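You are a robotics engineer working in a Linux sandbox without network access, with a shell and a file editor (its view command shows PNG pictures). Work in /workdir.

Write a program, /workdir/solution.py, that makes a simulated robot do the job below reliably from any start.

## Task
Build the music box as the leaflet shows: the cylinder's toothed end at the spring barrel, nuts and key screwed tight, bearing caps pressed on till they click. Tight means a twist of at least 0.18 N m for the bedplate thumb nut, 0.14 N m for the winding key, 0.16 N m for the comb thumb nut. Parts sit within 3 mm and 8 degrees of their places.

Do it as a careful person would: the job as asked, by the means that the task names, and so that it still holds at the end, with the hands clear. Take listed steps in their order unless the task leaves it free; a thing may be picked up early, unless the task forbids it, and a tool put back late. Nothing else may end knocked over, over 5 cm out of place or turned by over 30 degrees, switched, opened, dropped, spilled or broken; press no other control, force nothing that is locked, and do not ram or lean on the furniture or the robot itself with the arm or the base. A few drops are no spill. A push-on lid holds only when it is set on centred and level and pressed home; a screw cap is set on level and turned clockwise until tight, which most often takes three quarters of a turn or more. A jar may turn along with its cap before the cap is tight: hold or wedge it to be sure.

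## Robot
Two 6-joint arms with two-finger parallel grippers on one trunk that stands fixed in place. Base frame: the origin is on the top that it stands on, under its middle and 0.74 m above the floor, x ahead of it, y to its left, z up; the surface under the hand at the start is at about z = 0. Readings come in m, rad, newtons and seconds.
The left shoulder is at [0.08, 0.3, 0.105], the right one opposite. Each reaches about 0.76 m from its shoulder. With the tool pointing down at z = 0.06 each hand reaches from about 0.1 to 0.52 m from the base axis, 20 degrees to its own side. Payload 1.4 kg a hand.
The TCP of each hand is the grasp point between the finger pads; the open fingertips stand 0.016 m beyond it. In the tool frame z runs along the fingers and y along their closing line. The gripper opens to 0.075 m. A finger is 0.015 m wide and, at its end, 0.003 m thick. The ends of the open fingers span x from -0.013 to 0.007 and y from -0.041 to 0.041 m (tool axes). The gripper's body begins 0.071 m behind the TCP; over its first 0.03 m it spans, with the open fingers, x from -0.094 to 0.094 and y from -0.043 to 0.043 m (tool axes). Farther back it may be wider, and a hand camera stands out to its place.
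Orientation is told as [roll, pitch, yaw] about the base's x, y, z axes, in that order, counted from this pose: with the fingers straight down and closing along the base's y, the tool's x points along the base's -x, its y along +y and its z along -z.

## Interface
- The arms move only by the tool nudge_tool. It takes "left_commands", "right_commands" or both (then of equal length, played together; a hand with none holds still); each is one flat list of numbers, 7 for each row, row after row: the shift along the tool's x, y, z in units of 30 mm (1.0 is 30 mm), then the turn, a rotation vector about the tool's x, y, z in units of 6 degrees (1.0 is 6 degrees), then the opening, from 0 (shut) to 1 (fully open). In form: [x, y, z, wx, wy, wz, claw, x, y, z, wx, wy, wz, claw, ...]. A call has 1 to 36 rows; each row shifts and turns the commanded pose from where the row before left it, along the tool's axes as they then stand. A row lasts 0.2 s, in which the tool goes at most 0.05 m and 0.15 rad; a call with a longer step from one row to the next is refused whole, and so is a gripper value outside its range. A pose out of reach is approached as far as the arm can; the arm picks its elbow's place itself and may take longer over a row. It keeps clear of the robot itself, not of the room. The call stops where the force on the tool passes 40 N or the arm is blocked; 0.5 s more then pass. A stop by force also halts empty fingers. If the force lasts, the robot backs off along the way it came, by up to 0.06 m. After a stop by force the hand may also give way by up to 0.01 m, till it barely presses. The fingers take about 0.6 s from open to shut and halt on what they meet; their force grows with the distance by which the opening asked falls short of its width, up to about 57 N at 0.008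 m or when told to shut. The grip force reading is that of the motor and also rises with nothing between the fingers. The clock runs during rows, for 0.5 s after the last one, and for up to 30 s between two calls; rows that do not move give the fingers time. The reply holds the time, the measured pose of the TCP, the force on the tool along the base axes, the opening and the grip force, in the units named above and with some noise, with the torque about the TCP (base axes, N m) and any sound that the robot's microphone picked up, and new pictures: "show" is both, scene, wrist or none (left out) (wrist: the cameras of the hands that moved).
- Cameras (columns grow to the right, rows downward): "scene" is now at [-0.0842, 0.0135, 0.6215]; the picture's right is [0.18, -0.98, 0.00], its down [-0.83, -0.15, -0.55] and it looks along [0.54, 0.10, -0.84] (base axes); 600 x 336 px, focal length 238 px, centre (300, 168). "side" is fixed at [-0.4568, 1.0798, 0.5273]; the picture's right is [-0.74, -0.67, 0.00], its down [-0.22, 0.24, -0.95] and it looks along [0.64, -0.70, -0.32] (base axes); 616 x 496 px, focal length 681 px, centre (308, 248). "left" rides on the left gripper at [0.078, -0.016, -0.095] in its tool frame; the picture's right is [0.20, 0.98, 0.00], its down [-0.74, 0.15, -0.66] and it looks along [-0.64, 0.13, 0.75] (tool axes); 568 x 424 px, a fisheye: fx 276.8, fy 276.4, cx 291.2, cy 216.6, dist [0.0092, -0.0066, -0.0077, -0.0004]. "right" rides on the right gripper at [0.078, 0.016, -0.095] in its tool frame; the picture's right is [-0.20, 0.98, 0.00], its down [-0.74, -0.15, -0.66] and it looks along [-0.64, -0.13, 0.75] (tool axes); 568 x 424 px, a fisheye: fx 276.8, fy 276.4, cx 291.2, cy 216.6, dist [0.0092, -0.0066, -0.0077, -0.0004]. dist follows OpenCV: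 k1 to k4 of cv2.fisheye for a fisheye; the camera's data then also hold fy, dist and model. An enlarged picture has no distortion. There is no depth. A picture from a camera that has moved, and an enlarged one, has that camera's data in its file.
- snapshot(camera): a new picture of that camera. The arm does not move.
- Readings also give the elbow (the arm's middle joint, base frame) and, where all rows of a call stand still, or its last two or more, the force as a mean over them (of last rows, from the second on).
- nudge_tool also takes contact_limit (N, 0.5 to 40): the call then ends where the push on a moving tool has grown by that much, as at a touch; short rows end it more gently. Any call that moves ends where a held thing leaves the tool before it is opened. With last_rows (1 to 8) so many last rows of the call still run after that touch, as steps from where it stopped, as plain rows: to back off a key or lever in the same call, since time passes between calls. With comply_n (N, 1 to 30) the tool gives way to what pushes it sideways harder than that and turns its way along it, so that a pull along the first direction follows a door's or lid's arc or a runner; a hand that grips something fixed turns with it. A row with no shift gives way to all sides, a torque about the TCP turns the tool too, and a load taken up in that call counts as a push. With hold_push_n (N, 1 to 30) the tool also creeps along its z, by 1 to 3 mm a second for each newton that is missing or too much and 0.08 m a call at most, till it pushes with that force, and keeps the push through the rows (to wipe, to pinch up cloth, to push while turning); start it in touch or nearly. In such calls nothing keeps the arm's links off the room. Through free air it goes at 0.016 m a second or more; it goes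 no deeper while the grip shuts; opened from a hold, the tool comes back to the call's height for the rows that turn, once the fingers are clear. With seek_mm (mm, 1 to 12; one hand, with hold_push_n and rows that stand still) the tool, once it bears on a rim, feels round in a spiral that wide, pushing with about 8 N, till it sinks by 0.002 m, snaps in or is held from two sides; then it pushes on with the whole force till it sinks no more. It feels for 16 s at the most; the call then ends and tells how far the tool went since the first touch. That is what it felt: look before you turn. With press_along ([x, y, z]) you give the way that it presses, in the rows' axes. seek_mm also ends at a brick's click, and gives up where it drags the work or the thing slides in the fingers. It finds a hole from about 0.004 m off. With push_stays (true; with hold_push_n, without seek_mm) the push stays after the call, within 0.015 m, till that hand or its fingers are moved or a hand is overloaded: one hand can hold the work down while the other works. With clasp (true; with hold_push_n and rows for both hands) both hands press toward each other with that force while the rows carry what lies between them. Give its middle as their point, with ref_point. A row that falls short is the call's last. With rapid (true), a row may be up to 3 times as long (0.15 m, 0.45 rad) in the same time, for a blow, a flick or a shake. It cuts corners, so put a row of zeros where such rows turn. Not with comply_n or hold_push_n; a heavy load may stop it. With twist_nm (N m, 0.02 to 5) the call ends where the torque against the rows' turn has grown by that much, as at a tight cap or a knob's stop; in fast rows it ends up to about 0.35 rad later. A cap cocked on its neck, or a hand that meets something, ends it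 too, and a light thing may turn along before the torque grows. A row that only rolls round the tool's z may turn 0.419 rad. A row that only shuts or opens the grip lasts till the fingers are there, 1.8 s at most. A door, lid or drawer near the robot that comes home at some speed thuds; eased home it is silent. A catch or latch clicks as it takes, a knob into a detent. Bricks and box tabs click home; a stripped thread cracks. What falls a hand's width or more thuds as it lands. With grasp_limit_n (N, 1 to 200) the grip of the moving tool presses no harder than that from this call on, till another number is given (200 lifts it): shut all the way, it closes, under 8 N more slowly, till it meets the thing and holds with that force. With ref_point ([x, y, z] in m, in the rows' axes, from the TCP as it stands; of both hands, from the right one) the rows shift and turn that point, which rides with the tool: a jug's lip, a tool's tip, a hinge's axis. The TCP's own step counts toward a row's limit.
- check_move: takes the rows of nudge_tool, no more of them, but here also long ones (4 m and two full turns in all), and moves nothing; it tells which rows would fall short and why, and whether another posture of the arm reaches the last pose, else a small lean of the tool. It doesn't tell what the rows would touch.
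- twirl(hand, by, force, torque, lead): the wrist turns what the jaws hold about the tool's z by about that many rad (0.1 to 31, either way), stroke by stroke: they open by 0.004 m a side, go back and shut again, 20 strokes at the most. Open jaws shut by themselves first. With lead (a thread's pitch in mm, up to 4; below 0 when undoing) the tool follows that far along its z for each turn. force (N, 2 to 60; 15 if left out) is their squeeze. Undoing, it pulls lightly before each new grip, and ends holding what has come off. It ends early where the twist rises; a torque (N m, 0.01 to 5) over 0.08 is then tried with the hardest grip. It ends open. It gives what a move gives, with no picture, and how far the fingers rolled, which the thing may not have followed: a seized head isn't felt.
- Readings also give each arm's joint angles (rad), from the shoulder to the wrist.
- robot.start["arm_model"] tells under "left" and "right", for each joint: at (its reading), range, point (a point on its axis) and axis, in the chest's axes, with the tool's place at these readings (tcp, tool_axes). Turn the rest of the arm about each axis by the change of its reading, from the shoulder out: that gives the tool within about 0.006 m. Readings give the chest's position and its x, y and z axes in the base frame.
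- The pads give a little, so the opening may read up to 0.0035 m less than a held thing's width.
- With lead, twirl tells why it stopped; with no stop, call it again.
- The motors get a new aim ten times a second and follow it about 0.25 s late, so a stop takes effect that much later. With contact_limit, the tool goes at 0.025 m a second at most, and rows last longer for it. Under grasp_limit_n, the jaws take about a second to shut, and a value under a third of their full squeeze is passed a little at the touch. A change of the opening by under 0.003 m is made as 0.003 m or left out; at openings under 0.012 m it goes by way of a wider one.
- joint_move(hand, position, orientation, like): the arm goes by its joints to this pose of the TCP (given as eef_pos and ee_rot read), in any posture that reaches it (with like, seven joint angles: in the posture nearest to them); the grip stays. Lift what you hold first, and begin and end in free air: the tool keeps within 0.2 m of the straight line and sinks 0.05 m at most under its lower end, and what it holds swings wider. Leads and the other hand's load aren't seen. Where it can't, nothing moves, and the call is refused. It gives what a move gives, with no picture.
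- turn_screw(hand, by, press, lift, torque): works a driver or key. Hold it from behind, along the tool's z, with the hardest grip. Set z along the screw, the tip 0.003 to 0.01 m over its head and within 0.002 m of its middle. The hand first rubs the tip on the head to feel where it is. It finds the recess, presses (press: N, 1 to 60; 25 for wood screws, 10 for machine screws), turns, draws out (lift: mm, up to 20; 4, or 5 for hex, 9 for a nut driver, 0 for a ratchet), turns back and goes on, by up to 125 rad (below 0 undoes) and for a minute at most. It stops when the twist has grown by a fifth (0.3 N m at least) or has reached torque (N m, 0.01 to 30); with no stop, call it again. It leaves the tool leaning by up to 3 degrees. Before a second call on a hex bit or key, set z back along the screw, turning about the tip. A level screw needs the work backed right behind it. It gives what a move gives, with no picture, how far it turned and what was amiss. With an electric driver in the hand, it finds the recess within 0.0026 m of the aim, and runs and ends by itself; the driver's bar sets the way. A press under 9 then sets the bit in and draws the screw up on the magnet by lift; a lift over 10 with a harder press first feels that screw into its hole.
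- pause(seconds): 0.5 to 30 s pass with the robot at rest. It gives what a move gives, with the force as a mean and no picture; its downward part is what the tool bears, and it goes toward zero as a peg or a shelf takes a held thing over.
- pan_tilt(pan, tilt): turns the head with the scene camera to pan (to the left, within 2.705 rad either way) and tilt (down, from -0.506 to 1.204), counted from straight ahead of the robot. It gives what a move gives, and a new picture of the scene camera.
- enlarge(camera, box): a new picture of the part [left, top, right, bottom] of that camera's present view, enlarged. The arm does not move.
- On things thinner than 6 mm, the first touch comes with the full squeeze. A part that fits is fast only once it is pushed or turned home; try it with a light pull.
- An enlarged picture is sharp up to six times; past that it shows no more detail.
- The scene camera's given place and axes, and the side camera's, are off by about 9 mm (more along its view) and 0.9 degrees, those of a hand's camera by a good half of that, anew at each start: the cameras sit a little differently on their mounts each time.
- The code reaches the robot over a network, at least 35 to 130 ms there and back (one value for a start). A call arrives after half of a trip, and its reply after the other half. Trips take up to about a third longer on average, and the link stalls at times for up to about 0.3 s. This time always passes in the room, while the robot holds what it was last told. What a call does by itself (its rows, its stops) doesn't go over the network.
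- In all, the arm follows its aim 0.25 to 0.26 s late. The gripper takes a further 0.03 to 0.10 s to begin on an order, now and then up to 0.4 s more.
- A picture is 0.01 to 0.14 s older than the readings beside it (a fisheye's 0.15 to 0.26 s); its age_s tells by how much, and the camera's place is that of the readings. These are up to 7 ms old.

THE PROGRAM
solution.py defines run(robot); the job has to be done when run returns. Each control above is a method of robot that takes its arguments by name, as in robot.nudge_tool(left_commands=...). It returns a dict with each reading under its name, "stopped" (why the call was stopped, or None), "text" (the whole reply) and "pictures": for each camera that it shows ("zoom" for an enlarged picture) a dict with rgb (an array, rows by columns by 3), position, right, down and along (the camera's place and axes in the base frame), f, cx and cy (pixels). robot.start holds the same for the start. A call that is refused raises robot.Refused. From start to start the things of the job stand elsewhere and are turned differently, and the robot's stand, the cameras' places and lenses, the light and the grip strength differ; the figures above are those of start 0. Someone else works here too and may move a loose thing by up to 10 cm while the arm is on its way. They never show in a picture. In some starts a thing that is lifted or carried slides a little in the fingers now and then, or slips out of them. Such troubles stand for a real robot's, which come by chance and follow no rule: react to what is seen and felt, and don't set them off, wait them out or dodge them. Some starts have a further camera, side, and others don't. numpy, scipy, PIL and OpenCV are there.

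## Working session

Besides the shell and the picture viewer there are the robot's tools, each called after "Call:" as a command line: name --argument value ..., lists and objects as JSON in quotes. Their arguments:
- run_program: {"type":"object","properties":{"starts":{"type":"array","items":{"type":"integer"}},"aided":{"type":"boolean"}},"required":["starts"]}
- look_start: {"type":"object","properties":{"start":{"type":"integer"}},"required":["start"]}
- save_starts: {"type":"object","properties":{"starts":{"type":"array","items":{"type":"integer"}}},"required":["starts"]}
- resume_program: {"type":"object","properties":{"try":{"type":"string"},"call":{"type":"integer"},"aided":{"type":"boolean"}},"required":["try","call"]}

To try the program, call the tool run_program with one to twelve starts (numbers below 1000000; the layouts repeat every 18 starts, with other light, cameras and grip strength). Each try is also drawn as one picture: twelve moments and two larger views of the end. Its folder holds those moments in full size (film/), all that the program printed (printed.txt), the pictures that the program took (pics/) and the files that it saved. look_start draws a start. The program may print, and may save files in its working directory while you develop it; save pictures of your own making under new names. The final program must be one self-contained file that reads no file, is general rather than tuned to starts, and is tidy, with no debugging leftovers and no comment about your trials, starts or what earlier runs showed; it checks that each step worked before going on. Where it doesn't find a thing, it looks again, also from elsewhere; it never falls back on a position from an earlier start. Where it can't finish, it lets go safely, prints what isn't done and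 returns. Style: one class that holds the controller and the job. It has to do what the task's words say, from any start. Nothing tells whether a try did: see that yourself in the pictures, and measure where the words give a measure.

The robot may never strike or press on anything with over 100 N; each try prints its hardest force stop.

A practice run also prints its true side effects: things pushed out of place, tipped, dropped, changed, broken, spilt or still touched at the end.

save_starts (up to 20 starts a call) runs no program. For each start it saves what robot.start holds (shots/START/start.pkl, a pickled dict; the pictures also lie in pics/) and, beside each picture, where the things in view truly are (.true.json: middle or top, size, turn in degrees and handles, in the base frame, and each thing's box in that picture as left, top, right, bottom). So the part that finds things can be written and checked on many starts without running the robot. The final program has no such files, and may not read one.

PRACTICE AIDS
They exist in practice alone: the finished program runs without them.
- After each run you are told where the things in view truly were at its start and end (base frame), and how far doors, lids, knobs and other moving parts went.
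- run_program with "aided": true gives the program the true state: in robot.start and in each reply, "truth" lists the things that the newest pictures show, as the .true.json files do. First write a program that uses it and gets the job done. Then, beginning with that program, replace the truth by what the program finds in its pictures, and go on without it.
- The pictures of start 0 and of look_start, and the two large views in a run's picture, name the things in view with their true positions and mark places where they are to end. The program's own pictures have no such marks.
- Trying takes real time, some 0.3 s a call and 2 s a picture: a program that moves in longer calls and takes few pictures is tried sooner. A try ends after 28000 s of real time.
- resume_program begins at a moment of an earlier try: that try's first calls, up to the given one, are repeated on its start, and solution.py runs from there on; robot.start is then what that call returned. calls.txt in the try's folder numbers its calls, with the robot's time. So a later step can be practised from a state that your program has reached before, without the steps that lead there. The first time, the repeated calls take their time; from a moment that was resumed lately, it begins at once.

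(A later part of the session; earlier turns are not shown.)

```bash
cd /workdir && cat src/50_core.py
```

```text
# ---------------------------------------------------------------------------------------------------- the robot


class MusicBoxBuilder:
    """The controller and the job."""

    def __init__(self, robot):
        self.robot, self.reading, self.snapped, self.synced = robot, robot.start, False, None
        self.slots, self.errors, self.doubt = {}, np.zeros(0), np.zeros((0, 0))
        self.arms = {hand: self.make_arm(hand) for hand in SIDE}
        self.head = Record(name='scene', view=None, place=camera_pose(robot.start['pictures']['scene']))
        self.believe('scene', spread([0.009] * 3, [0.016] * 3))
        self.things, self.steps, self.failures = make_things(), make_steps(), []
        self.base, self.bedplate = self.things[:2]
        self.table_colour, self.table_map = {}, np.zeros(TABLE.shape[:2])

    def make_arm(self, hand):
        G = read_pose(self.reading, hand)
        arm = Record(name=hand, q=read_joints(self.reading, hand), aim=G, opening=1.0, held=None, view=None, lag=np.zeros(6),
                     trim=np.zeros((2, 6)), sag=np.zeros(6), push=0.0, mount=inv(G) @ camera_pose(self.reading['pictures'][hand]))
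        self.believe((hand, 'joints'), spread(0.015, 0.02, 0.02, 0.06, 0.03, 0.05))
        self.believe((hand, 'foot'), spread(0.014, 0.006, 0.006, [0.006] * 3))
        self.believe((hand, 'mount'), spread([0.006] * 3, [0.008] * 3))
        self.believe((hand, 'slack'), spread(SLACK))
        return arm

    # ------------------------------------------------------------------------------------------------ the filter
    # It holds six numbers each for an arm's joint offsets, its foot, its camera's mount and its passing slack, for
    # the scene camera's mount, and for how far each thing lies from where it was first taken to be.

    def believe(self, key, covariance):
        """Starts an entry of the filter afresh."""
        if key not in self.slots:
            self.slots[key] = slice(len(self.errors), len(self.errors) + 6)
            self.errors, self.doubt = np.pad(self.errors, (0, 6)), np.pad(self.doubt, (0, 6))
        slot = self.slots[key]
        self.errors[slot] = self.doubt[slot, :] = self.doubt[:, slot] = 0
        self.doubt[slot, slot] = covariance

    def error(self, *key):
        return self.errors[self.slots[key if len(key) > 1 else key[0]]]

    def offsets(self, arm):
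        return self.error(arm.name, 'joints') + self.error(arm.name, 'slack') - arm.lag

    def tool(self, arm, q=None):
        """Where the tool truly is, now or at the joint readings q."""
        q = arm.q if q is None else q
        return nudged(np.eye(4), self.error(arm.name, 'foot')) @ forward(arm.name, q + self.offsets(arm))[0]

    def joints_for(self, arm, G):
        return inverse(arm.name, inv(nudged(np.eye(4), self.error(arm.name, 'foot'))) @ G) - self.offsets(arm)

    def mount(self, arm):
        return nudged(arm.mount, self.error(arm.name, 'mount'))

    def camera(self, eye):
        return nudged(eye.place, self.error('scene')) if eye is self.head else self.tool(eye) @ self.mount(eye)

    def place_of(self, thing):
        """Where a thing is. Its home is given in its host's frame: the room, another thing or the camera of a hand."""
        own = nudged(thing.home, self.error(thing.name))
        if thing.host is None:
            return own
        return (self.camera(thing.host) if thing.state == 'held' else self.place_of(thing.host)) @ own

    def in_hand(self, arm):
        return inv(self.tool(arm)) @ self.place_of(arm.held)

    def expect(self, eye, thing):
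        """The pose in which a camera should see a thing (None: its own fingers), and how each error would change it."""
        H = np.zeros((6, len(self.errors)))
        seen = inv(self.mount(eye)) if thing is None else inv(self.camera(eye)) @ self.place_of(thing)
        carrier = thing
        while carrier is not None and carrier is not eye:
            H[:, self.slots[carrier.name]] = adjoint(inv(self.place_of(thing)) @ self.place_of(carrier))
            carrier = carrier.host
        if carrier is None:
            H[:, self.slots['scene' if eye is self.head else (eye.name, 'mount')]] = -adjoint(inv(seen))
        if carrier is None and thing is not None and eye is not self.head:
            joints = -adjoint(inv(self.mount(eye) @ seen)) @ jacobian(eye.name, eye.q + self.offsets(eye))
            H[:, self.slots[eye.name, 'joints']] = H[:, self.slots[eye.name, 'slack']] = joints
            H[:, self.slots[eye.name, 'foot']] = -adjoint(inv(self.place_of(thing)))
        return seen, H

    def learn(self, eye, thing, fit, noise):
        """Takes a fitted pose into the filter."""
        before = self.errors.copy()
        for _ in range(3):
            seen, H = self.expect(eye, thing)
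            gain = self.doubt @ H.T @ np.linalg.inv(np.eye(6) + fit.information @ (H @ self.doubt @ H.T + noise))
            self.errors = before + gain @ (fit.information @ (gap(seen, fit.pose) + H @ (self.errors - before)) + fit.pull)
        self.doubt -= gain @ fit.information @ H @ self.doubt
        self.doubt = (self.doubt + self.doubt.T) / 2

    def put(self, thing, M, shift, swing, host=None, level=(0.0003, 0.003)):
        """Notes that a thing rests at about M, on the table or on its host."""
        axes = adjoint(pose(M[:3, :3].T))
        thing.host, thing.home, thing.state = host, M, 'loose' if host is None else 'fitted'
        rocking = spread([0] * 5, thing.wobble * (M[2, 2] < 0.5))
        self.believe(thing.name, axes @ spread(shift, shift, level[0], level[1], level[1], swing) @ axes.T + rocking)

    # ------------------------------------------------------------------------------------------------ calls

    def call(self, name, **arguments):
        reply = getattr(self.robot, name)(**arguments)
        if 'left_eef_pos' in reply:
            self.reading, self.snapped = reply, self.snapped or 'snap' in reply['text'].partition('heard:')[2].split('\n')[0]
            for arm in self.arms.values():
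                self.follow(arm, read_joints(reply, arm.name))
        for eye in (self.head, *self.arms.values()):
            if eye.name in reply.get('pictures', {}):
                eye.view = make_view(reply['pictures'][eye.name])
                eye.place = camera_pose(reply['pictures'][eye.name])
        return reply

    def follow(self, arm, q):
        """Keeps the play in the gears and the passing slack in step with the readings."""
        step = q - arm.q
        arm.q, arm.lag = q, np.clip(arm.lag + step, -BACKLASH, BACKLASH)
        kept = np.exp(-np.linalg.norm(step) / 0.4 - 0.15 * (np.abs(step) > 0.002))
        slot = self.slots[arm.name, 'slack']
        self.errors[slot] *= kept
        self.doubt[slot, :] *= kept[:, None]
        self.doubt[:, slot] *= kept
        self.doubt[slot, slot] += spread(SLACK * np.sqrt(1 - kept ** 2))

    def resync(self, arm):
        """Makes the commanded pose known by setting it to the reading; that of the other arm is then no longer known.
        If it is refused, the next move goes by the reading."""
        hand, arm.aim, arm.sag, self.synced = arm.name, read_pose(self.reading, arm.name), np.zeros(6), None
        try:
            self.call('joint_move', hand=hand, position=list(self.reading[hand + '_eef_pos']),
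                      orientation=list(self.reading[hand + '_ee_rot']), like=list(self.reading[hand + '_joint angles']))
            self.synced = arm
        except self.robot.Refused:
            pass

    def rows(self, arm, aims):
        numbers = []
        for before, aim in zip([arm.aim, *aims], aims):
            numbers += [*map(float, gap(before, aim) / ROW_UNITS), float(arm.opening)]
        return numbers

    def play(self, arm, aims, look=False, **options):
        """Runs the commanded poses, one a row. False if the arm was stopped or fell short."""
        aims = list(aims) + list(aims[-1:] or [arm.aim]) * (3 if look or not aims else 0)
        for first in range(0, len(aims), 36):
            part = aims[first:first + 36]
            reply = self.call('nudge_tool', show='wrist' if look and first + 36 >= len(aims) else 'none',
                              **{arm.name + '_commands': self.rows(arm, part)}, **options)
            arm.aim = part[-1]
            if reply['stopped'] or 'out of reach' in reply['text']:
                self.resync(arm)
                if look:
                    self.call('snapshot', camera=arm.name)
                return False
        return True

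    # ------------------------------------------------------------------------------------------------ moving

    def friction(self, arm, q):
        """How far each joint's aim has to lead it for it to turn forward (first row) and backward (second row)."""
        _, points, _ = forward(arm.name, q)
        reach = (points[2:4] - points[1]) @ heading(q[0])
        load = abs(reach @ [12.0, 21.0])
        ahead = np.array([6.5, 3 + 1.5 * load, 14, 13, 13.5, 14])
        behind = np.array([6.5, 3 + 3.1 * load, 20.5, 14, 14, 14])
        return np.array([ahead, -behind]) * 1e-3 + arm.trim

    def sag(self, arm, q):
        """How far each joint's aim has to lead it to bear what the hand holds, or to press it down."""
        if not arm.held:
            return np.zeros(6)
        G, points, axes = forward(arm.name, q)
        centre = apply(G @ self.in_hand(arm), arm.held.model.middle)
        return np.cross(axes, centre - points)[:, 2] * (arm.held.weight - arm.push) / STIFFNESS

    def drive(self, arm, route, pace=1.0, look=False, free=True, **options):
        """Takes the joints through the readings in route, leading each one by its friction and its load. Moves that
        are free of contact correct that lead."""
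        if not np.isfinite(route).all():
            return False
        if self.synced is not arm:
            self.resync(arm)
        lead, q, aims = inverse(arm.name, arm.aim) - arm.q - arm.sag, arm.q, [arm.aim]
        start, way = arm.q, np.zeros(6)
        for goal in route:
            moving = np.abs(goal - q) > 5e-4
            way = np.where(moving, np.sign(goal - q), way)
            lead, arm.sag = np.where(moving, np.where(way > 0, *self.friction(arm, goal)), lead), self.sag(arm, goal)
            aims.append(forward(arm.name, np.clip(goal + lead + arm.sag, JOINT_LOW, JOINT_HIGH))[0])
            q = goal
        done = self.play(arm, paced(aims, pace), look, **options)
        if done and free and self.synced is arm:
            short = np.clip(q - arm.q, -0.012, 0.012) * (way != 0)
            moved = np.abs(arm.q - start) > 0.001
            arm.trim += short * np.where(np.array([way > 0, way < 0]), np.where(moved, 0.6, 1.0), 0.15)
            arm.trim = arm.trim.clip(-0.03, 0.03)
        return done

    def settle(self, arm, goal, point=np.zeros(3), within=(0.001, 0.001, 0.001, 0.015, 0.015, 0.015), tries=5):
        """Brings the tool to goal, moving as few joints as will do. point rides with the tool and is what has to be
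        within the given bounds, along and about the axes of the room. Gives what is left, in units of those bounds."""
        end = self.joints_for(arm, goal)
        if joint_room(end) < -0.02 or np.abs(end - arm.q).max() > 0.4:
            return np.inf
        for attempt in range(tries + 1):
            G = self.tool(arm)
            frame = adjoint(pose(G[:3, :3], -G[:3, :3] @ point)) / np.array(within)[:, None]
            miss, J = frame @ gap(G, goal), frame @ jacobian(arm.name, arm.q)
            if not np.abs(miss).max() > 1 or attempt == tries:
                break
            change = fewest_joints(J, miss)
            if not self.drive(arm, [arm.q + change if np.abs(change).max() < 0.1 else self.joints_for(arm, goal)], 0.4):
                break
        return np.abs(miss).max()

    def line_to(self, arm, goal, start=None):
        """Joint readings along the straight way to goal."""
        start = self.tool(arm) if start is None else start
        step, swing = goal[:3, 3] - start[:3, 3], turn_vector(goal[:3, :3] @ start[:3, :3].T)
        count = int(max(np.linalg.norm(step) / 0.012, np.linalg.norm(swing) / 0.1)) + 1
        return [self.joints_for(arm, pose(turn(swing * k / count) @ start[:3, :3], start[:3, 3] + step * k / count))
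                for k in range(1, count + 1)]

    def raised(self, arm, q, height):
        """Joint readings for the same pose with the TCP at least at height, drawn in as far as that needs."""
        G = self.tool(arm, q)
        if G[2, 3] >= height:
            return q
        lifted = np.array([shifted(G, Z * (height - G[2, 3]) - heading(q[0]) * back) for back in np.arange(0, 0.3, 0.005)])
        options = self.joints_for(arm, lifted)
        return options[np.argmax(np.minimum(joint_room(options), 0.03))]

    def travel(self, arm, goal, look=False):
        """Moves to goal, up, across and down, as low as is safely clear of everything."""
        end, world, best = self.joints_for(arm, goal), self.world(), (-1.0, None)
        low = min(self.tool(arm)[2, 3], goal[2, 3])
        if joint_room(end) < -0.02:
            return False
        for height in [low] + [h for h in (0.07, 0.09, 0.11, 0.13, 0.15, 0.18, 0.22) if h > low]:
            count = int(np.abs(end - arm.q).max() / 0.06) + 2
            across = [self.raised(arm, q, height) for q in np.linspace(arm.q, end, count)]
            up, down = ([self.raised(arm, q, h) for h in np.arange(z, height, 0.012)[1:]]
                        for q, z in ((arm.q, self.tool(arm)[2, 3]), (end, goal[2, 3])))
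            route = up + across + down[::-1] + [end]
            if joint_room(np.array(route)).min() < -0.02:
                continue
            room = np.array([self.room(arm, self.tool(arm, q), world) for q in route])
            away = np.array([np.abs(q - [arm.q, end]).max(1) for q in route]) * 0.1
            margin = (room - np.minimum(0.022, (away + room[[0, -1]] - 0.003).min(1))).min()
            if margin > best[0]:
                best = (margin, route)
            if margin >= 0:
                break
        if best[1] is None:
            return False
        return self.drive(arm, best[1], 0.6 if arm.held else 1.0, look)

    def grip(self, arm, width, look=False, **options):
        """Opens or shuts the fingers to width."""
        arm.opening = float(np.clip(width / FULL_OPENING, 0, 1))
        self.play(arm, [arm.aim] * 2, look, **options)

    def width(self, arm):
        return self.reading[arm.name + '_grip_width']

    def park(self, arm, swing=1.2):
        goal = tool_pose(arm_foot(arm.name) + 0.3 * heading(swing * SIDE[arm.name]) + 0.15 * Z, swing * SIDE[arm.name], 0.2)
        if np.linalg.norm(gap(self.tool(arm), goal)[:3]) > 0.05:
            self.travel(arm, goal)

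    # ------------------------------------------------------------------------------------------------ keeping clear

    def world(self, without=()):
        """The solids and the surface points of what the hand must not touch."""
        pieces = [Record(place=np.eye(4), model=FIXTURES)]
        if self.base.state != 'lost':
            pieces.append(Record(place=self.place_of(self.base), model=LEAFLET))
        pieces += [Record(place=self.place_of(thing), model=thing.model) for thing in self.things
                   if thing.state in ('loose', 'fitted') and not any(thing is other for other in without)]
        return pieces

    def room(self, arm, G, world, width=None, floor=True):
        """The least distance of the hand at G, and of what it holds, from the things in world and from the table."""
        movers = [(G, hand_model(round((arm.opening * FULL_OPENING if width is None else width) / MM)))]
        if arm.held:
            movers[0] = G, hand_model(round(self.width(arm) / MM))
            movers.append((G @ self.in_hand(arm), arm.held.model))
        least = min(apply(M, model.points)[:, 2].min() for M, model in movers) if floor else 1.0
        return min(least, *[distance(model, M, piece.model, piece.place) for M, model in movers for piece in world])
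```

```bash
cd /workdir && cat src/60_see.py dev/t_head.py dev/x_f.py dev/harness.py
```

```text
    # ------------------------------------------------------------------------------------------------ seeing

    def zoom(self, eye, point, grain=0.0002):
        """An enlarged view around a point of the room, with about grain metres to a pixel there."""
        view, seen = eye.view, apply(inv(self.camera(eye)), point)
        half = view.size / 2 if eye is self.head else np.full(2, view.size[0] / 2)
        half = half / np.clip(np.linalg.norm(seen) / grain / view.focus[0], 1.6, 6)
        middle = np.clip(project(view, seen), half, view.size - half)
        reply = self.call('enlarge', camera=eye.name, box=[float(v) for v in (*(middle - half), *(middle + half))])
        return make_view(reply['pictures']['zoom'])

    def blur(self, eye, thing):
        """How far a thing may be from where a camera expects it."""
        H = self.expect(eye, thing)[1][:3]
        return np.sqrt(np.trace(H @ self.doubt @ H.T))

    def cover(self, eye, thing):
        """The solids that may hide a thing from a camera, in that camera's frame."""
        back = inv(self.camera(eye))
        pieces = [placed(other.model, back @ self.place_of(other)) for other in self.things
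                  if other is not thing and other.state != 'lost' and (other is not self.base or thing.state == 'loose')
                  and np.linalg.norm(self.place_of(other)[:3, 3] - self.place_of(thing)[:3, 3])
                  < other.model.radius + thing.model.radius + 0.05]
        return join(*pieces).solids + self.robot_solids(eye)

    def robot_solids(self, eye):
        """The robot's hands and links, in a camera's frame. A hand's own fingers also spoil the edges in front of them."""
        back, solids = inv(self.camera(eye)), []
        for arm in self.arms.values():
            hand = placed(hand_model(round(self.width(arm) / MM)), back @ self.tool(arm)).solids
            joints = apply(back, forward(arm.name, arm.q)[1]) / MM
            links = [hull(np.vstack([a + LINK, b + LINK])).solids[0] for a, b in zip(joints[:3], joints[1:4])]
            if arm is eye:
                fingers = [apply(inv(self.mount(arm)), piece * MM) / MM for piece in hand_corners(self.width(arm) / MM)[:4]]
                hand, links = [hull(np.vstack([piece, 0.8 * piece])).solids[0] for piece in fingers] + hand[4:-1], links[:2]
            solids += hand + links
        return solids

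    def search_fit(self, piece, view, seen, doubt, cover):
        """Fits a shape whose outline may lie many pixels from where it is expected."""
        reach = 3 * pixel_doubt(visible_edges(piece, seen, view, cover), doubt)[1].max(initial=0)
        best = fit_pose(piece, [view], seen, doubt, cover, reaches=(7, 4, 3, 2))
        if reach < 7 or best.share > 0.85:
            return best
        twists = np.random.default_rng(0).multivariate_normal(np.zeros(6), doubt, min(int(reach), 24))
        slid = [slide_search(piece, nudged(seen, twist), view, min(reach, 40), cover) for twist in [np.zeros(6), *twists]]
        fits = [fit_pose(piece, [view], seen, doubt, cover, start, (8, 6, 4, 3, 2)) for _, start in sorted(slid, key=lambda s: -s[0])[:3]]
        return max([best, *fits], key=lambda fit: fit.share - 0.01 * fit.surprise ** 2)

    def measure(self, eye, thing, close=None, least=0.5):
        """Fits a thing (None: the fingers) in the camera's last picture, and in the enlarged one if that is given,
        and learns from it. False if it is not there."""
        seen, H = self.expect(eye, thing)
        piece = finger_edges(self.width(eye) / MM) if thing is None else thing.model
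        cover = () if thing is None else self.cover(eye, thing)
        size = 0.04 if thing is None else thing.model.radius
        noise = spread([0.00015] * 3, [0.001 + 0.0002 / size] * 3)
        noise[:3, :3] += np.outer(*[inv(seen)[:3, 3] * (0.001 + 0.00005 / size)] * 2)
        doubt = H @ self.doubt @ H.T + noise
        fit = self.search_fit(piece, eye.view, seen, doubt, cover)
        if close is not None:
            fit = fit_pose(piece, [eye.view, close], seen, doubt, cover, fit.pose, (9, 6, 4, 3, 2))
        if fit.share < least or fit.count < 20 or fit.surprise > 7:
            return False
        self.learn(eye, thing, fit, noise)
        return True

    def colours(self, eye, view):
        """The view's colours as they differ from the table's."""
        if view.tones is None:
            tones = np.log(cv2.GaussianBlur(np.asarray(view.rgb, np.float32), (0, 0), 0.7) + 4)
            view.tones = np.dstack([tones[..., 0] - tones[..., 1], tones[..., 2] - tones[..., 1], tones[..., 1]])
        if eye.name not in self.table_colour:
            points = apply(inv(self.camera(eye)), TABLE[50:130:2, 100:300:2].reshape(-1, 3))
            tones = pick_colours(view.tones, project(view, points[in_picture(view, points)]))
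            self.table_colour[eye.name] = np.median(tones[np.argsort(tones @ [1, 0.3, 0])[:len(tones) // 3]], axis=0)
        return view.tones - np.float32(self.table_colour[eye.name])

    def likeness(self, eye, view, colour):
        """How likely each pixel is to have this colour (None: the table's)."""
        if colour not in view.likeness:
            tones = self.colours(eye, view)
            bare = np.exp(-0.5 * np.square((tones - np.float32([0, 0, -0.1])) / np.float32([0.05, 0.07, 0.4])).sum(-1))
            if colour is None:
                view.likeness[colour] = bare / (bare + 0.03)
            else:
                middle, sigma = np.float32(COLOURS[colour])
                own = np.exp(-0.5 * np.square((tones - middle) / sigma).sum(-1))
                view.likeness[colour] = own / (own + 2 * bare + 0.01)
        return view.likeness[colour]

    def overlap(self, eye, view, thing, seen, cover):
        """How well a thing's silhouette at seen agrees with the patch of its colour, and how much of it is bare table."""
        model, centre = thing.model, inv(seen)[:3, 3]
        pixels = project(view, apply(seen, model.points))
        margin = 0.2 * np.ptp(pixels, axis=0).min()
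        grid = np.stack(np.meshgrid(*np.linspace(pixels.min(0) - margin, pixels.max(0) + margin, 44).T), -1).reshape(-1, 2)
        sights = rays(view, grid) * (np.linalg.norm(centre) + model.radius)
        inside = hidden(model.solids, apply(inv(seen), sights), centre, 0)
        shown = in_picture(view, sights, 1) & ~hidden(cover, unit(sights) * np.linalg.norm(centre), np.zeros(3), 0)
        own, bare = (pick_colours(self.likeness(eye, view, colour), grid) * shown for colour in (thing.colour, None))
        return own[inside].sum() / ((inside & shown).sum() + own[~inside].sum() + 0.3 * (inside & ~shown).sum() + 1), bare[inside].mean()

    def try_spot(self, eye, view, thing, spot, rest):
        """The best fit of a thing that lies on the table at about spot, with its quality."""
        back, model = inv(self.camera(eye)), thing.model
        middle = apply(rest, model.middle) * [1, 1, 0]
        grain = np.linalg.norm(apply(back, spot)) / view.focus[0]
        blur = float(np.clip(round(max(0.0015, 0.02 * model.radius) / grain), 1, 4))
        fold = (thing.likes[:, :3, :3] @ rest[2, :3] @ rest[2, :3] > 0.999).sum()
        count = int(2 * np.pi * model.radius / (3 * blur * grain * fold)) + 1
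        starts = [back @ pose(turn(Z * yaw), spot * [1, 1, 0]) @ shifted(rest, -middle)
                  for yaw in np.arange(count) * 2 * np.pi / fold / count]
        cover = [s for s in self.known_solids(eye) if hidden([s], apply(back, spot)[None], np.zeros(3), model.radius)[0]]
        slid = [slide_search(model, M, view, (0.006 + 0.25 * model.radius) / grain, cover, blur) for M in starts]
        axes, fits = adjoint(pose(rest[:3, :3].T)), []
        doubt = axes @ spread(0.005, 0.005, 0.003, 0.03, 0.03, 0.15) @ axes.T + spread([0] * 5, thing.wobble)
        starts = [start for _, start in sorted(slid, key=lambda s: -s[0])[:3]]
        if fold == 1:
            starts.append(slide_search(model, starts[0] @ reversal(thing, rest), view, 0.03 / grain, cover, blur)[1])
        for start in starts:
            fit = fit_pose(model, [view], back @ self.laid_down(eye, thing, start), doubt, cover, reaches=(int(3 * blur) + 2, 4, 3, 2))
            fit.quality = fit.share * self.overlap(eye, view, thing, fit.pose, cover)[0] * (fit.count > 15)
            fits.append(fit)
        return max(fits, key=lambda fit: fit.quality)

    def laid_down(self, eye, thing, seen):
        """The pose in which a thing rests on the table on the line of sight through seen."""
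        C = self.camera(eye)
        M, sight = resting(thing, C @ seen), C[:3, :3] @ seen[:3, 3]
        return pose(M[:3, :3], C[:3, 3] + sight * (M[2, 3] - C[2, 3]) / sight[2])

    def known_solids(self, eye):
        """The robot and all that has been found, in a camera's frame."""
        back = inv(self.camera(eye))
        return join(*[placed(piece.model, back @ piece.place) for piece in self.world()]).solids + self.robot_solids(eye)

    def peaks(self, eye, view, values, height, size, least):
        """The places on the table, best first, around which a view has high values that nothing known accounts for."""
        seen = apply(inv(self.camera(eye)), TABLE + height * Z)
        amount = pick_colours(values, project(view, seen)) * in_picture(view, seen, 2) * self.table_top()
        some = amount > 0.1
        amount[some] *= ~hidden(self.known_solids(eye), seen[some], np.zeros(3), 0.004)
        amount = cv2.GaussianBlur(amount.astype(np.float32), (0, 0), 0.3 * size / CELL)
        best = (amount == cv2.dilate(amount, np.ones((5, 5)))) & (amount > least)
        return TABLE[best][np.argsort(-amount[best])] + height * Z

    def table_top(self):
        """Which cells lie within the outline of all the bare table that has been seen."""
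        bare = cv2.morphologyEx((self.table_map > 0.6).astype(np.uint8), cv2.MORPH_OPEN, np.ones((9, 9)))
        return bare.any() and cv2.fillConvexPoly(bare, cv2.convexHull(cv2.findNonZero(bare)), 1)

    def sightings(self, eye, view, thing, near=None):
        """Fits of a thing where a view shows its colour: at the likeliest places, or at the one by near."""
        size = np.prod(np.ptp(thing.model.points, axis=0)) ** (1 / 3)
        spots = self.peaks(eye, view, self.likeness(eye, view, thing.colour), 0.012, size, 0.08)
        spots = spots[:3] if near is None else spots[np.linalg.norm(spots - near, axis=1) < thing.model.radius + 0.005][:1]
        return [self.try_spot(eye, view, thing, spot, rest) for spot in spots for rest in thing.rests]

    def note_found(self, eye, thing, fit):
        self.put(thing, self.laid_down(eye, thing, fit.pose), 0.03, 0.2)
        self.learn(eye, thing, fit, spread([0.001] * 3, [0.01 + 0.001 / thing.model.radius] * 3))

    def scan(self, eye, near=None):
        """Looks for the lost things in a camera's last picture, enlarging whatever is not accounted for."""
        seen, bare = apply(inv(self.camera(eye)), TABLE), self.likeness(eye, eye.view, None)
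        self.table_map = np.maximum(self.table_map, pick_colours(bare, project(eye.view, seen)) * in_picture(eye.view, seen))
        for thing in self.things:
            if thing.state == 'loose' and self.blur(eye, thing) < thing.model.radius / 2:
                if self.overlap(eye, eye.view, thing, self.expect(eye, thing)[0], self.robot_solids(eye))[1] > 0.75:
                    thing.state = 'lost'
            if thing.state == 'lost' and thing.model.radius > 0.1:
                fit = max(self.sightings(eye, eye.view, thing), key=lambda fit: fit.quality, default=None)
                if fit and fit.quality > 0.33:
                    self.note_found(eye, thing, fit)
        lost, found = [thing for thing in self.lost() if thing.model.radius < 0.1], []
        if not lost or self.base.state == 'lost':
            return
        for blob in self.peaks(eye, eye.view, 1 - bare, 0.01, 0.022, 0.25)[:40]:
            if any(clearance(best.model.solids, blob) < 0.012 for best, _ in found):
                continue
            close = self.zoom(eye, blob, 0.0005)
            fits = {thing.kind: (thing, fit) for thing in {thing.kind: thing for thing in lost}.values()
                    for fit in sorted(self.sightings(eye, close, thing, blob), key=lambda fit: fit.quality)}
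            thing, fit = max(fits.values(), key=lambda pair: pair[1].quality, default=(None, None))
            if fit and fit.quality > 0.15:
                found.append((Record(model=placed(thing.model, self.camera(eye) @ fit.pose)), fits))
        qualities = np.array([[fits[thing.kind][1].quality if thing.kind in fits else 0 for thing in lost] for _, fits in found])
        for row, column in zip(*linear_sum_assignment(qualities.reshape(-1, len(lost)) ** 2, True)):
            if qualities[row, column] > max(0.15, 0.7 * qualities[row].max()):
                self.note_found(eye, lost[column], found[row][1][lost[column].kind][1])

    def lost(self):
        return [thing for thing in self.things if thing.state == 'lost']

    def viewpoints(self, arm, point, distances, leans=(-0.3, 0.0, 0.3, 0.55), margin=0.03, rise=0.3):
        """Reachable tool poses, with their joint readings, from which the hand's camera sees point above its fingers."""
        toward = np.arctan2(*(point - arm_foot(arm.name))[1::-1])
        poses = []
        for yaw, lean, far in itertools.product(toward + np.linspace(-1.8, 1.8, 13), leans, distances):
            G = tool_pose(np.zeros(3), yaw, lean)
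            poses.append(shifted(G, point - apply(G @ self.mount(arm), unit(np.array([0, -rise, 1])) * far)))
        poses, world = np.array(poses), self.world()
        joints = self.joints_for(arm, poses)
        return [(G, q) for G, q in zip(poses, joints) if comfort(arm.name, q) > 0.08 and self.room(arm, G, world) > margin]

    def calibrate(self, arm):
        """Looks at the base from several sides, until the arm's errors are known."""
        middle = apply(self.place_of(self.base), [0, 0, 0.03])
        options = self.viewpoints(arm, middle, (0.26, 0.32, 0.4), margin=0.045)
        for roll, pitch in ((0, 0.3), (-1.3, 0), (1.3, 0), (0, -0.3), (0.7, 0.55), (-0.7, 0.55)):
            def cost(option):
                G, q = option
                return abs(q[5] - roll) + abs(q[1:4].sum() - np.pi + pitch) + 8 * np.linalg.norm(G[:3, 3] - middle)
            self.travel(arm, options.pop(int(np.argmin([cost(option) for option in options])))[0], look=True)
            self.measure(arm, None, self.zoom(arm, apply(self.tool(arm), [0, 0, -0.01])) if roll == 0 else None, 0.7)
            self.measure(arm, self.base)

import sys,os,pickle,json,time,glob; os.makedirs('/tmp/rp',exist_ok=True); os.chdir('/tmp/rp'); sys.path.insert(0,'/workdir/dev'); from mont import montage
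exec(compile(open('/workdir/solution.py').read(),'solution.py','exec'))
class Head:
    class Refused(Exception): pass
    def __init__(s,d):
        s.d=d; s.start=pickle.load(open(d+'/start.pkl','rb')); s.log=pickle.load(open(d+'/log.pkl','rb')); s.pans=[e for e in s.log if e['name']=='pan_tilt']; s.k=0; s.zooms=0
    def pan_tilt(s,**k):
        e=s.pans[s.k]; s.k+=1; s.p=dict(e['pics']['scene']); s.p['rgb']=cv2.imread(s.d+'/'+s.p['file'])[...,::-1].copy()
        s.big=cv2.imread(s.d+'/mosaic_%d.jpg'%e['n'])[...,::-1].copy(); up=cv2.resize(s.p['rgb'],None,fx=6,fy=6,interpolation=cv2.INTER_CUBIC)
        for j in range(6):
            for i in range(6):
                sl=np.s_[j*336:(j+1)*336,i*600:(i+1)*600]
                if s.big[sl][20:-20,20:-20].max()<3: s.big[sl]=up[sl]
        return dict(e,pictures={'scene':s.p})
    def enlarge(s,camera,box):
        s.zooms+=1; l,t=(int(round(6*v)) for v in box[:2]); w=int(round(6*(box[2]-box[0]))); h=int(round(w*336/600)); l=min(l,3600-w); t=min(t,2016-h); k=600/w
        im=cv2.resize(s.big[t:t+h,l:l+w],(600,336),interpolation=cv2.INTER_AREA)
        return dict(text='',pictures={'zoom':dict(s.p,rgb=im,f=s.p['f']*6*k,cx=(s.p['cx']*6-l)*k,cy=(s.p['cy']*6-t)*k)})
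def truth_of(d):
    T={}
    for f in glob.glob('/workdir/shots/%d/pics/*.true.json'%(int(d.split('start')[-1])%18)):
        for t in json.load(open(f))['things']: T[(t['name'],tuple(t['centre']))]=dict(t,kind=NAMES.get(t['name'],t['name']))
    return list(T.values())
def check(s,T):
    out=[]
    for th in s.things[1:]:
        if th.state=='lost': out.append('LOST '+th.kind); continue
        m=s.middle(th); t=min([t for t in T if t['kind']==th.kind],key=lambda t:np.linalg.norm(m[:2]-t['centre'][:2])); e=np.linalg.norm(m[:2]-t['centre'][:2])
        R=truth_pose(t,th)[:3,:3]; sw=min(np.linalg.norm(turn_vector(R.T@s.place_of(th)[:3,:3]@L[:3,:3])) for L in th.likes)
        if e>0.04 or sw>0.35: out.append('WRONG %s %.0fmm %.0fdeg'%(th.kind,e*1e3,np.degrees(sw)))
    return out
def draw(view,piece,M,crop=140):
    im=np.ascontiguousarray(view.rgb[...,::-1]).copy(); S=visible_edges(piece,M,view)
    for u,v in S.pixels: im[int(v),int(u)]=(255,0,255)
    c=project(view,apply(M,piece.middle)); return cv2.getRectSubPix(im,(crop,crop),(float(round(c[0]))+.5,float(round(c[1]))+.5))
if __name__=='__main__':
    ALL=[]
    for d in sorted(d for a in sys.argv[1:] for d in glob.glob('/workdir/runs/%s*'%a)):
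        r=Head(d); s=MusicBoxBuilder(r); T=truth_of(d); old=s.try_spot; t=time.time(); rec=[]
        def ts(eye,view,th,spot,rest):
            f=old(eye,view,th,spot,rest); m=apply(s.laid_down(eye,th,f.pose),th.model.middle); n=min(T,key=lambda t:np.linalg.norm(m[:2]-t['centre'][:2]))
            rec.append((th.kind,n['kind'] if np.linalg.norm(m[:2]-n['centre'][:2])<0.035 else 'none',f.quality,f.share,draw(view,th.model,f.pose,200 if th.model.radius>0.04 else 100),d[-3:],int(rest[2,2]>0.5))); return f
        s.try_spot=ts
        for pan in range(2):
            s.call('pan_tilt'); s.scan(s.head); print(d[-3:],pan,'%.0fs'%(time.time()-t),r.zooms,s.base.state,check(s,T),flush=True)
        ALL+=rec
    pickle.dump(ALL,open('/tmp/rec_%s.pkl'%sys.argv[1],'wb'))
def run(robot):
    s = Dev(robot)
    try:
        for arm in s.arms.values():
            s.drive(arm, s.line_to(arm, shifted(s.tool(arm), 0.05 * Z - 0.04 * heading(arm.q[0])))); s.park(arm)
        zoom=s.peaks
        s.lost=lambda: []
        NOW.tag='head'
        for k,pan in enumerate((0.55,-0.45)):
            r=s.call('pan_tilt',pan=pan,tilt=0.95); s.scan(s.head); note('base',s.base.state,s.bedplate.state)
            v=s.head.view; W,H=v.size; big=np.zeros((H*6,W*6,3),np.uint8); seen=apply(inv(s.camera(s.head)),TABLE)
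            px=project(v,seen[(s.table_top()>0)&in_picture(v,seen,1)]); tiles={(int(u*6/W),int(w*6/H)) for u,w in px}
            for i,j in sorted(tiles):
                z=robot.enlarge(camera='scene',box=[i*W/6,j*H/6,(i+1)*W/6,(j+1)*H/6])['pictures']['zoom']
                big[j*H:(j+1)*H,i*W:(i+1)*W]=cv2.resize(z['rgb'],(W,H))
            note('tile',i,j,z['rgb'].shape,z['f'],z['cx'],z['cy'],v.focus,v.centre)
            cv2.imwrite('mosaic_%d.jpg'%NOW.n,big[...,::-1],[cv2.IMWRITE_JPEG_QUALITY,98,cv2.IMWRITE_JPEG_SAMPLING_FACTOR,cv2.IMWRITE_JPEG_SAMPLING_FACTOR_444])
        s.save('head')
        if s.base.state=='lost': return
        NOW.tag='cal'
        for h in ('left','right'):
            s.clear_way(s.arms[h]); s.calibrate(s.arms[h]); note('errors',*[s.error(h,k)*1e3 for k in ('joints','foot','mount')])
        s.save('calibrated'); NOW.tag='sweep'
        for h in ('right','left'):
            arm=s.arms[h]; s.clear_way(arm)
            for sw in (-0.8,-0.1,0.6,1.3):
                a=sw*SIDE[h]; note('sweep',s.travel(arm,tool_pose(arm_foot(h)+0.26*heading(a)+0.18*Z,a,-0.25),look=True))
    finally: s.save()


# ======== dev harness ========
import pickle, sys, time, json, os
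np.set_printoptions(precision=2, suppress=True, linewidth=200)
LOG = []; TXT = open('trace.txt', 'w'); NOW = Record(n=0, tag='', t0=time.time(), truth={})
def note(*a): print('[%d]' % NOW.n, *a, file=TXT, flush=True)
USUAL = ('clock', 'left_', 'right_', 'left joints', 'right joints', 'chest', 'head pan', 'truth')
def nm(t): return '%s#%d' % t.name if t else 'fingers'
class Dev(MusicBoxBuilder):
    def __init__(self, robot):
        pickle.dump(robot.start, open('start.pkl', 'wb')); super().__init__(robot)
    def call(self, name, **kw):
        t = time.time(); r = super().call(name, **kw); NOW.n += 1
        e = {a: b for a, b in r.items() if a not in ('pictures',)}
        e.update(name=name, tag=NOW.tag, kw={a: b for a, b in kw.items() if 'commands' not in a}, n=NOW.n, pics={}, real=time.time() - t,
                 rows=max([len(b) // 7 for a, b in kw.items() if 'commands' in a] + [0]))
        for c, p in r.get('pictures', {}).items():
            e['pics'][c] = {a: b for a, b in p.items() if a != 'rgb'}; e['pics'][c]['file'] = 'p%04d_%s.png' % (NOW.n, c)
            cv2.imwrite(e['pics'][c]['file'], p['rgb'][..., ::-1])
        if r.get('pictures'): self.snap(e)
        e['tool'] = {h: self.tool(a) for h, a in self.arms.items()}; e['aim'] = {h: a.aim for h, a in self.arms.items()}
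        if r.get('truth'): NOW.truth = r['truth']
        if name not in ('enlarge', 'snapshot'):
            for l in r['text'].split('\n'):
                if l.strip() and not l.startswith(USUAL) and 'picture' not in l: note('TEXT', l[:300])
        LOG.append(e); return r
    def snap(self, e):
        e['cam'] = {eye.name: self.camera(eye) for eye in (self.head, *self.arms.values())}
        e['mount'] = {h: self.mount(a) for h, a in self.arms.items()}
        e['things'] = {t.name: (t.state, self.place_of(t)) for t in self.things if t.state != 'lost'}
    def search_fit(self, *a):
        self._fit = super().search_fit(*a); return self._fit
    def learn(self, eye, thing, fit, noise):
        seen = self.expect(eye, thing)[0]; super().learn(eye, thing, fit, noise); self._fit = fit
        LOG[-1].setdefault('fits', []).append((eye.name, thing.name if thing else None, fit.pose, fit.share)); self.snap(LOG[-1])
        d = gap(seen, fit.pose); R = (self.camera(eye) @ seen)[:3, :3]
        note('  see', eye.name[0], nm(thing), '%.2f n%d s%.1f' % (fit.share, fit.count, getattr(fit, 'surprise', 0)), (np.r_[R @ d[:3], R @ d[3:]] * 1e3).round(1))
    def measure(self, eye, thing, *a, **k):
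        ok = super().measure(eye, thing, *a, **k)
        if not ok: note('  MISS', eye.name, nm(thing), 'share %.2f n %d' % (self._fit.share, self._fit.count))
        return ok
    def settle(self, arm, goal, *a, **k):
        n = NOW.n; r = super().settle(arm, goal, *a, **k); G = self.tool(arm)
        note('  settle %d calls %.1f' % (NOW.n - n, r), ((G[:3, 3] - goal[:3, 3]) * 1e3).round(1)); return r
    def choose(self, step):
        t = time.time(); thing, carries = super().choose(step)
        note('plan', nm(thing), '%.1fs' % (time.time() - t), *['%s lean %.0f -> %s;' % (c.arm.name, np.degrees(np.arccos(np.clip(-(c.goal @ c.grip.pose)[2, 2], -1, 1))), c.goal[:3, 3]) for c in carries]); return thing, carries
    def lower(self, arm, step, v):
        self._seat = v; self._held = (arm, nudged(arm.held.home, self.error(arm.held.name)), 'held'); seat = self.seat_pose(step, v); a = self.offset(arm, seat) * 1e3; r = super().lower(arm, step, v); note('lower', r, a.round(1), '->', (self.offset(arm, seat) * 1e3).round(1), self.force(arm)[:3]); return r
    def let_go(self, arm, *a, **k):
        step = next((x for x in self.steps if x.thing is arm.held), None)
        if step and getattr(self, '_seat', None) is not None and arm.held and arm.held.state == 'fitted' and os.environ.get('X', '1'):
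            self.play(arm, [], look=True); th = arm.held; keep = (th.host, th.home, th.state, self.errors.copy(), self.doubt.copy())
            th.host, th.home, th.state = self._held; self.believe(th.name, spread([1e-4] * 3, [1e-3] * 3)); self.sight(arm, step, self._seat); o = self.offset(arm, self.seat_pose(step, self._seat)); d = unit(self.middle(th) - self.camera(arm)[:3, 3])
            note('SEATED', th.kind, o * 1e3, 'sight', d, 'along %.2f' % (1e3 * (o[:2] @ d[:2]) / (d[:2] @ d[:2])))
            th.host, th.home, th.state, self.errors, self.doubt = keep; self._seat = None
        super().let_go(arm, *a, **k)
    def bear(self, arm, f, seat):
        r = super().bear(arm, f, seat); note('  bear %.0f: %.1f' % (f, r * 1e3), self.force(arm)[:3]); return r
    def sits(self, arm, step, *a):
        r = super().sits(arm, step, *a); th = step.thing; M = inv(self.place_of(th.host)) @ self.place_of(th); note('sits', r, ((M - step.seat)[:3, 3] * 1e3).round(2), (M[:2, 2] * 1e3).round(0)); return r
    def roll(self, arm, *a, **k):
        r = super().roll(arm, *a, **k)
        if arm.opening == 0: note('  roll', r, 'tz %.2f' % self.twist(arm))
        return r
    def take(self, thing, c):
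        r = super().take(thing, c); note('took', r, self.width(c.arm), self.force(c.arm)[:3]); return r
    def save(self, name=None):
        pickle.dump(LOG, open('log.pkl', 'wb'))
        if name:
            note('CHECKPOINT', name, 'clock', self.reading['clock'], 'real %.0f' % (time.time() - NOW.t0))
            d = {k: v for k, v in vars(self).items() if k not in ('robot', '_fit', 'reading')}
            keep = [(e, e.view) for e in (self.head, *self.arms.values())]
            for e, _ in keep: e.view = None
            pickle.dump(d, open('state_%d.pkl' % NOW.n, 'wb'))
            for e, v in keep: e.view = v
    @classmethod
    def resume(cls, robot, run, n):
        s = cls.__new__(cls); vars(s).update(pickle.load(open('/workdir/runs/%s/state_%d.pkl' % (run, n), 'rb'))); s.robot, s.reading = robot, robot.start; NOW.n = n; pickle.dump(robot.start, open('start.pkl', 'wb'))
        for old, fresh in zip(s.things, make_things()):
            vars(old).update({k: v for k, v in vars(fresh).items() if k not in ('state', 'home', 'host')})
        for old, fresh in zip(s.steps, make_steps()): vars(old).update({k: v for k, v in vars(fresh).items() if k not in ('thing', 'rise') or k not in vars(old)})
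        for a in s.arms.values(): vars(a).setdefault('push', 0.0)
        vars(s).setdefault('snapped', False); vars(s).setdefault('synced', None)
        return s
    def force(self, arm): return np.r_[self.reading[arm.name + '_wrist_force'], self.reading[arm.name + '_torque']]
def truth_pose(t, thing):
    R = turn(Z * np.radians(t['yaw'])) @ thing.rests[0][:3, :3]
    P = thing.model.points; return pose(R, np.array(t['centre']) - R @ ((P.min(0) + P.max(0)) / 2))
NAMES = {'spring barrel': 'barrel', 'pinned cylinder': 'cylinder', 'steel comb': 'comb', 'governor fan': 'fan', 'bedplate thumb nut': 'bedplate nut', 'winding key': 'key', 'bearing cap': 'cap', 'comb thumb nut': 'comb nut'}
def use_truth(s, truth, sig=0.002):
    for t in truth:
        th = next(x for x in s.things if x.kind == NAMES.get(t['name'], t['name']) and x.state == 'lost'); s.put(th, truth_pose(t, th), sig, 0.02)
```

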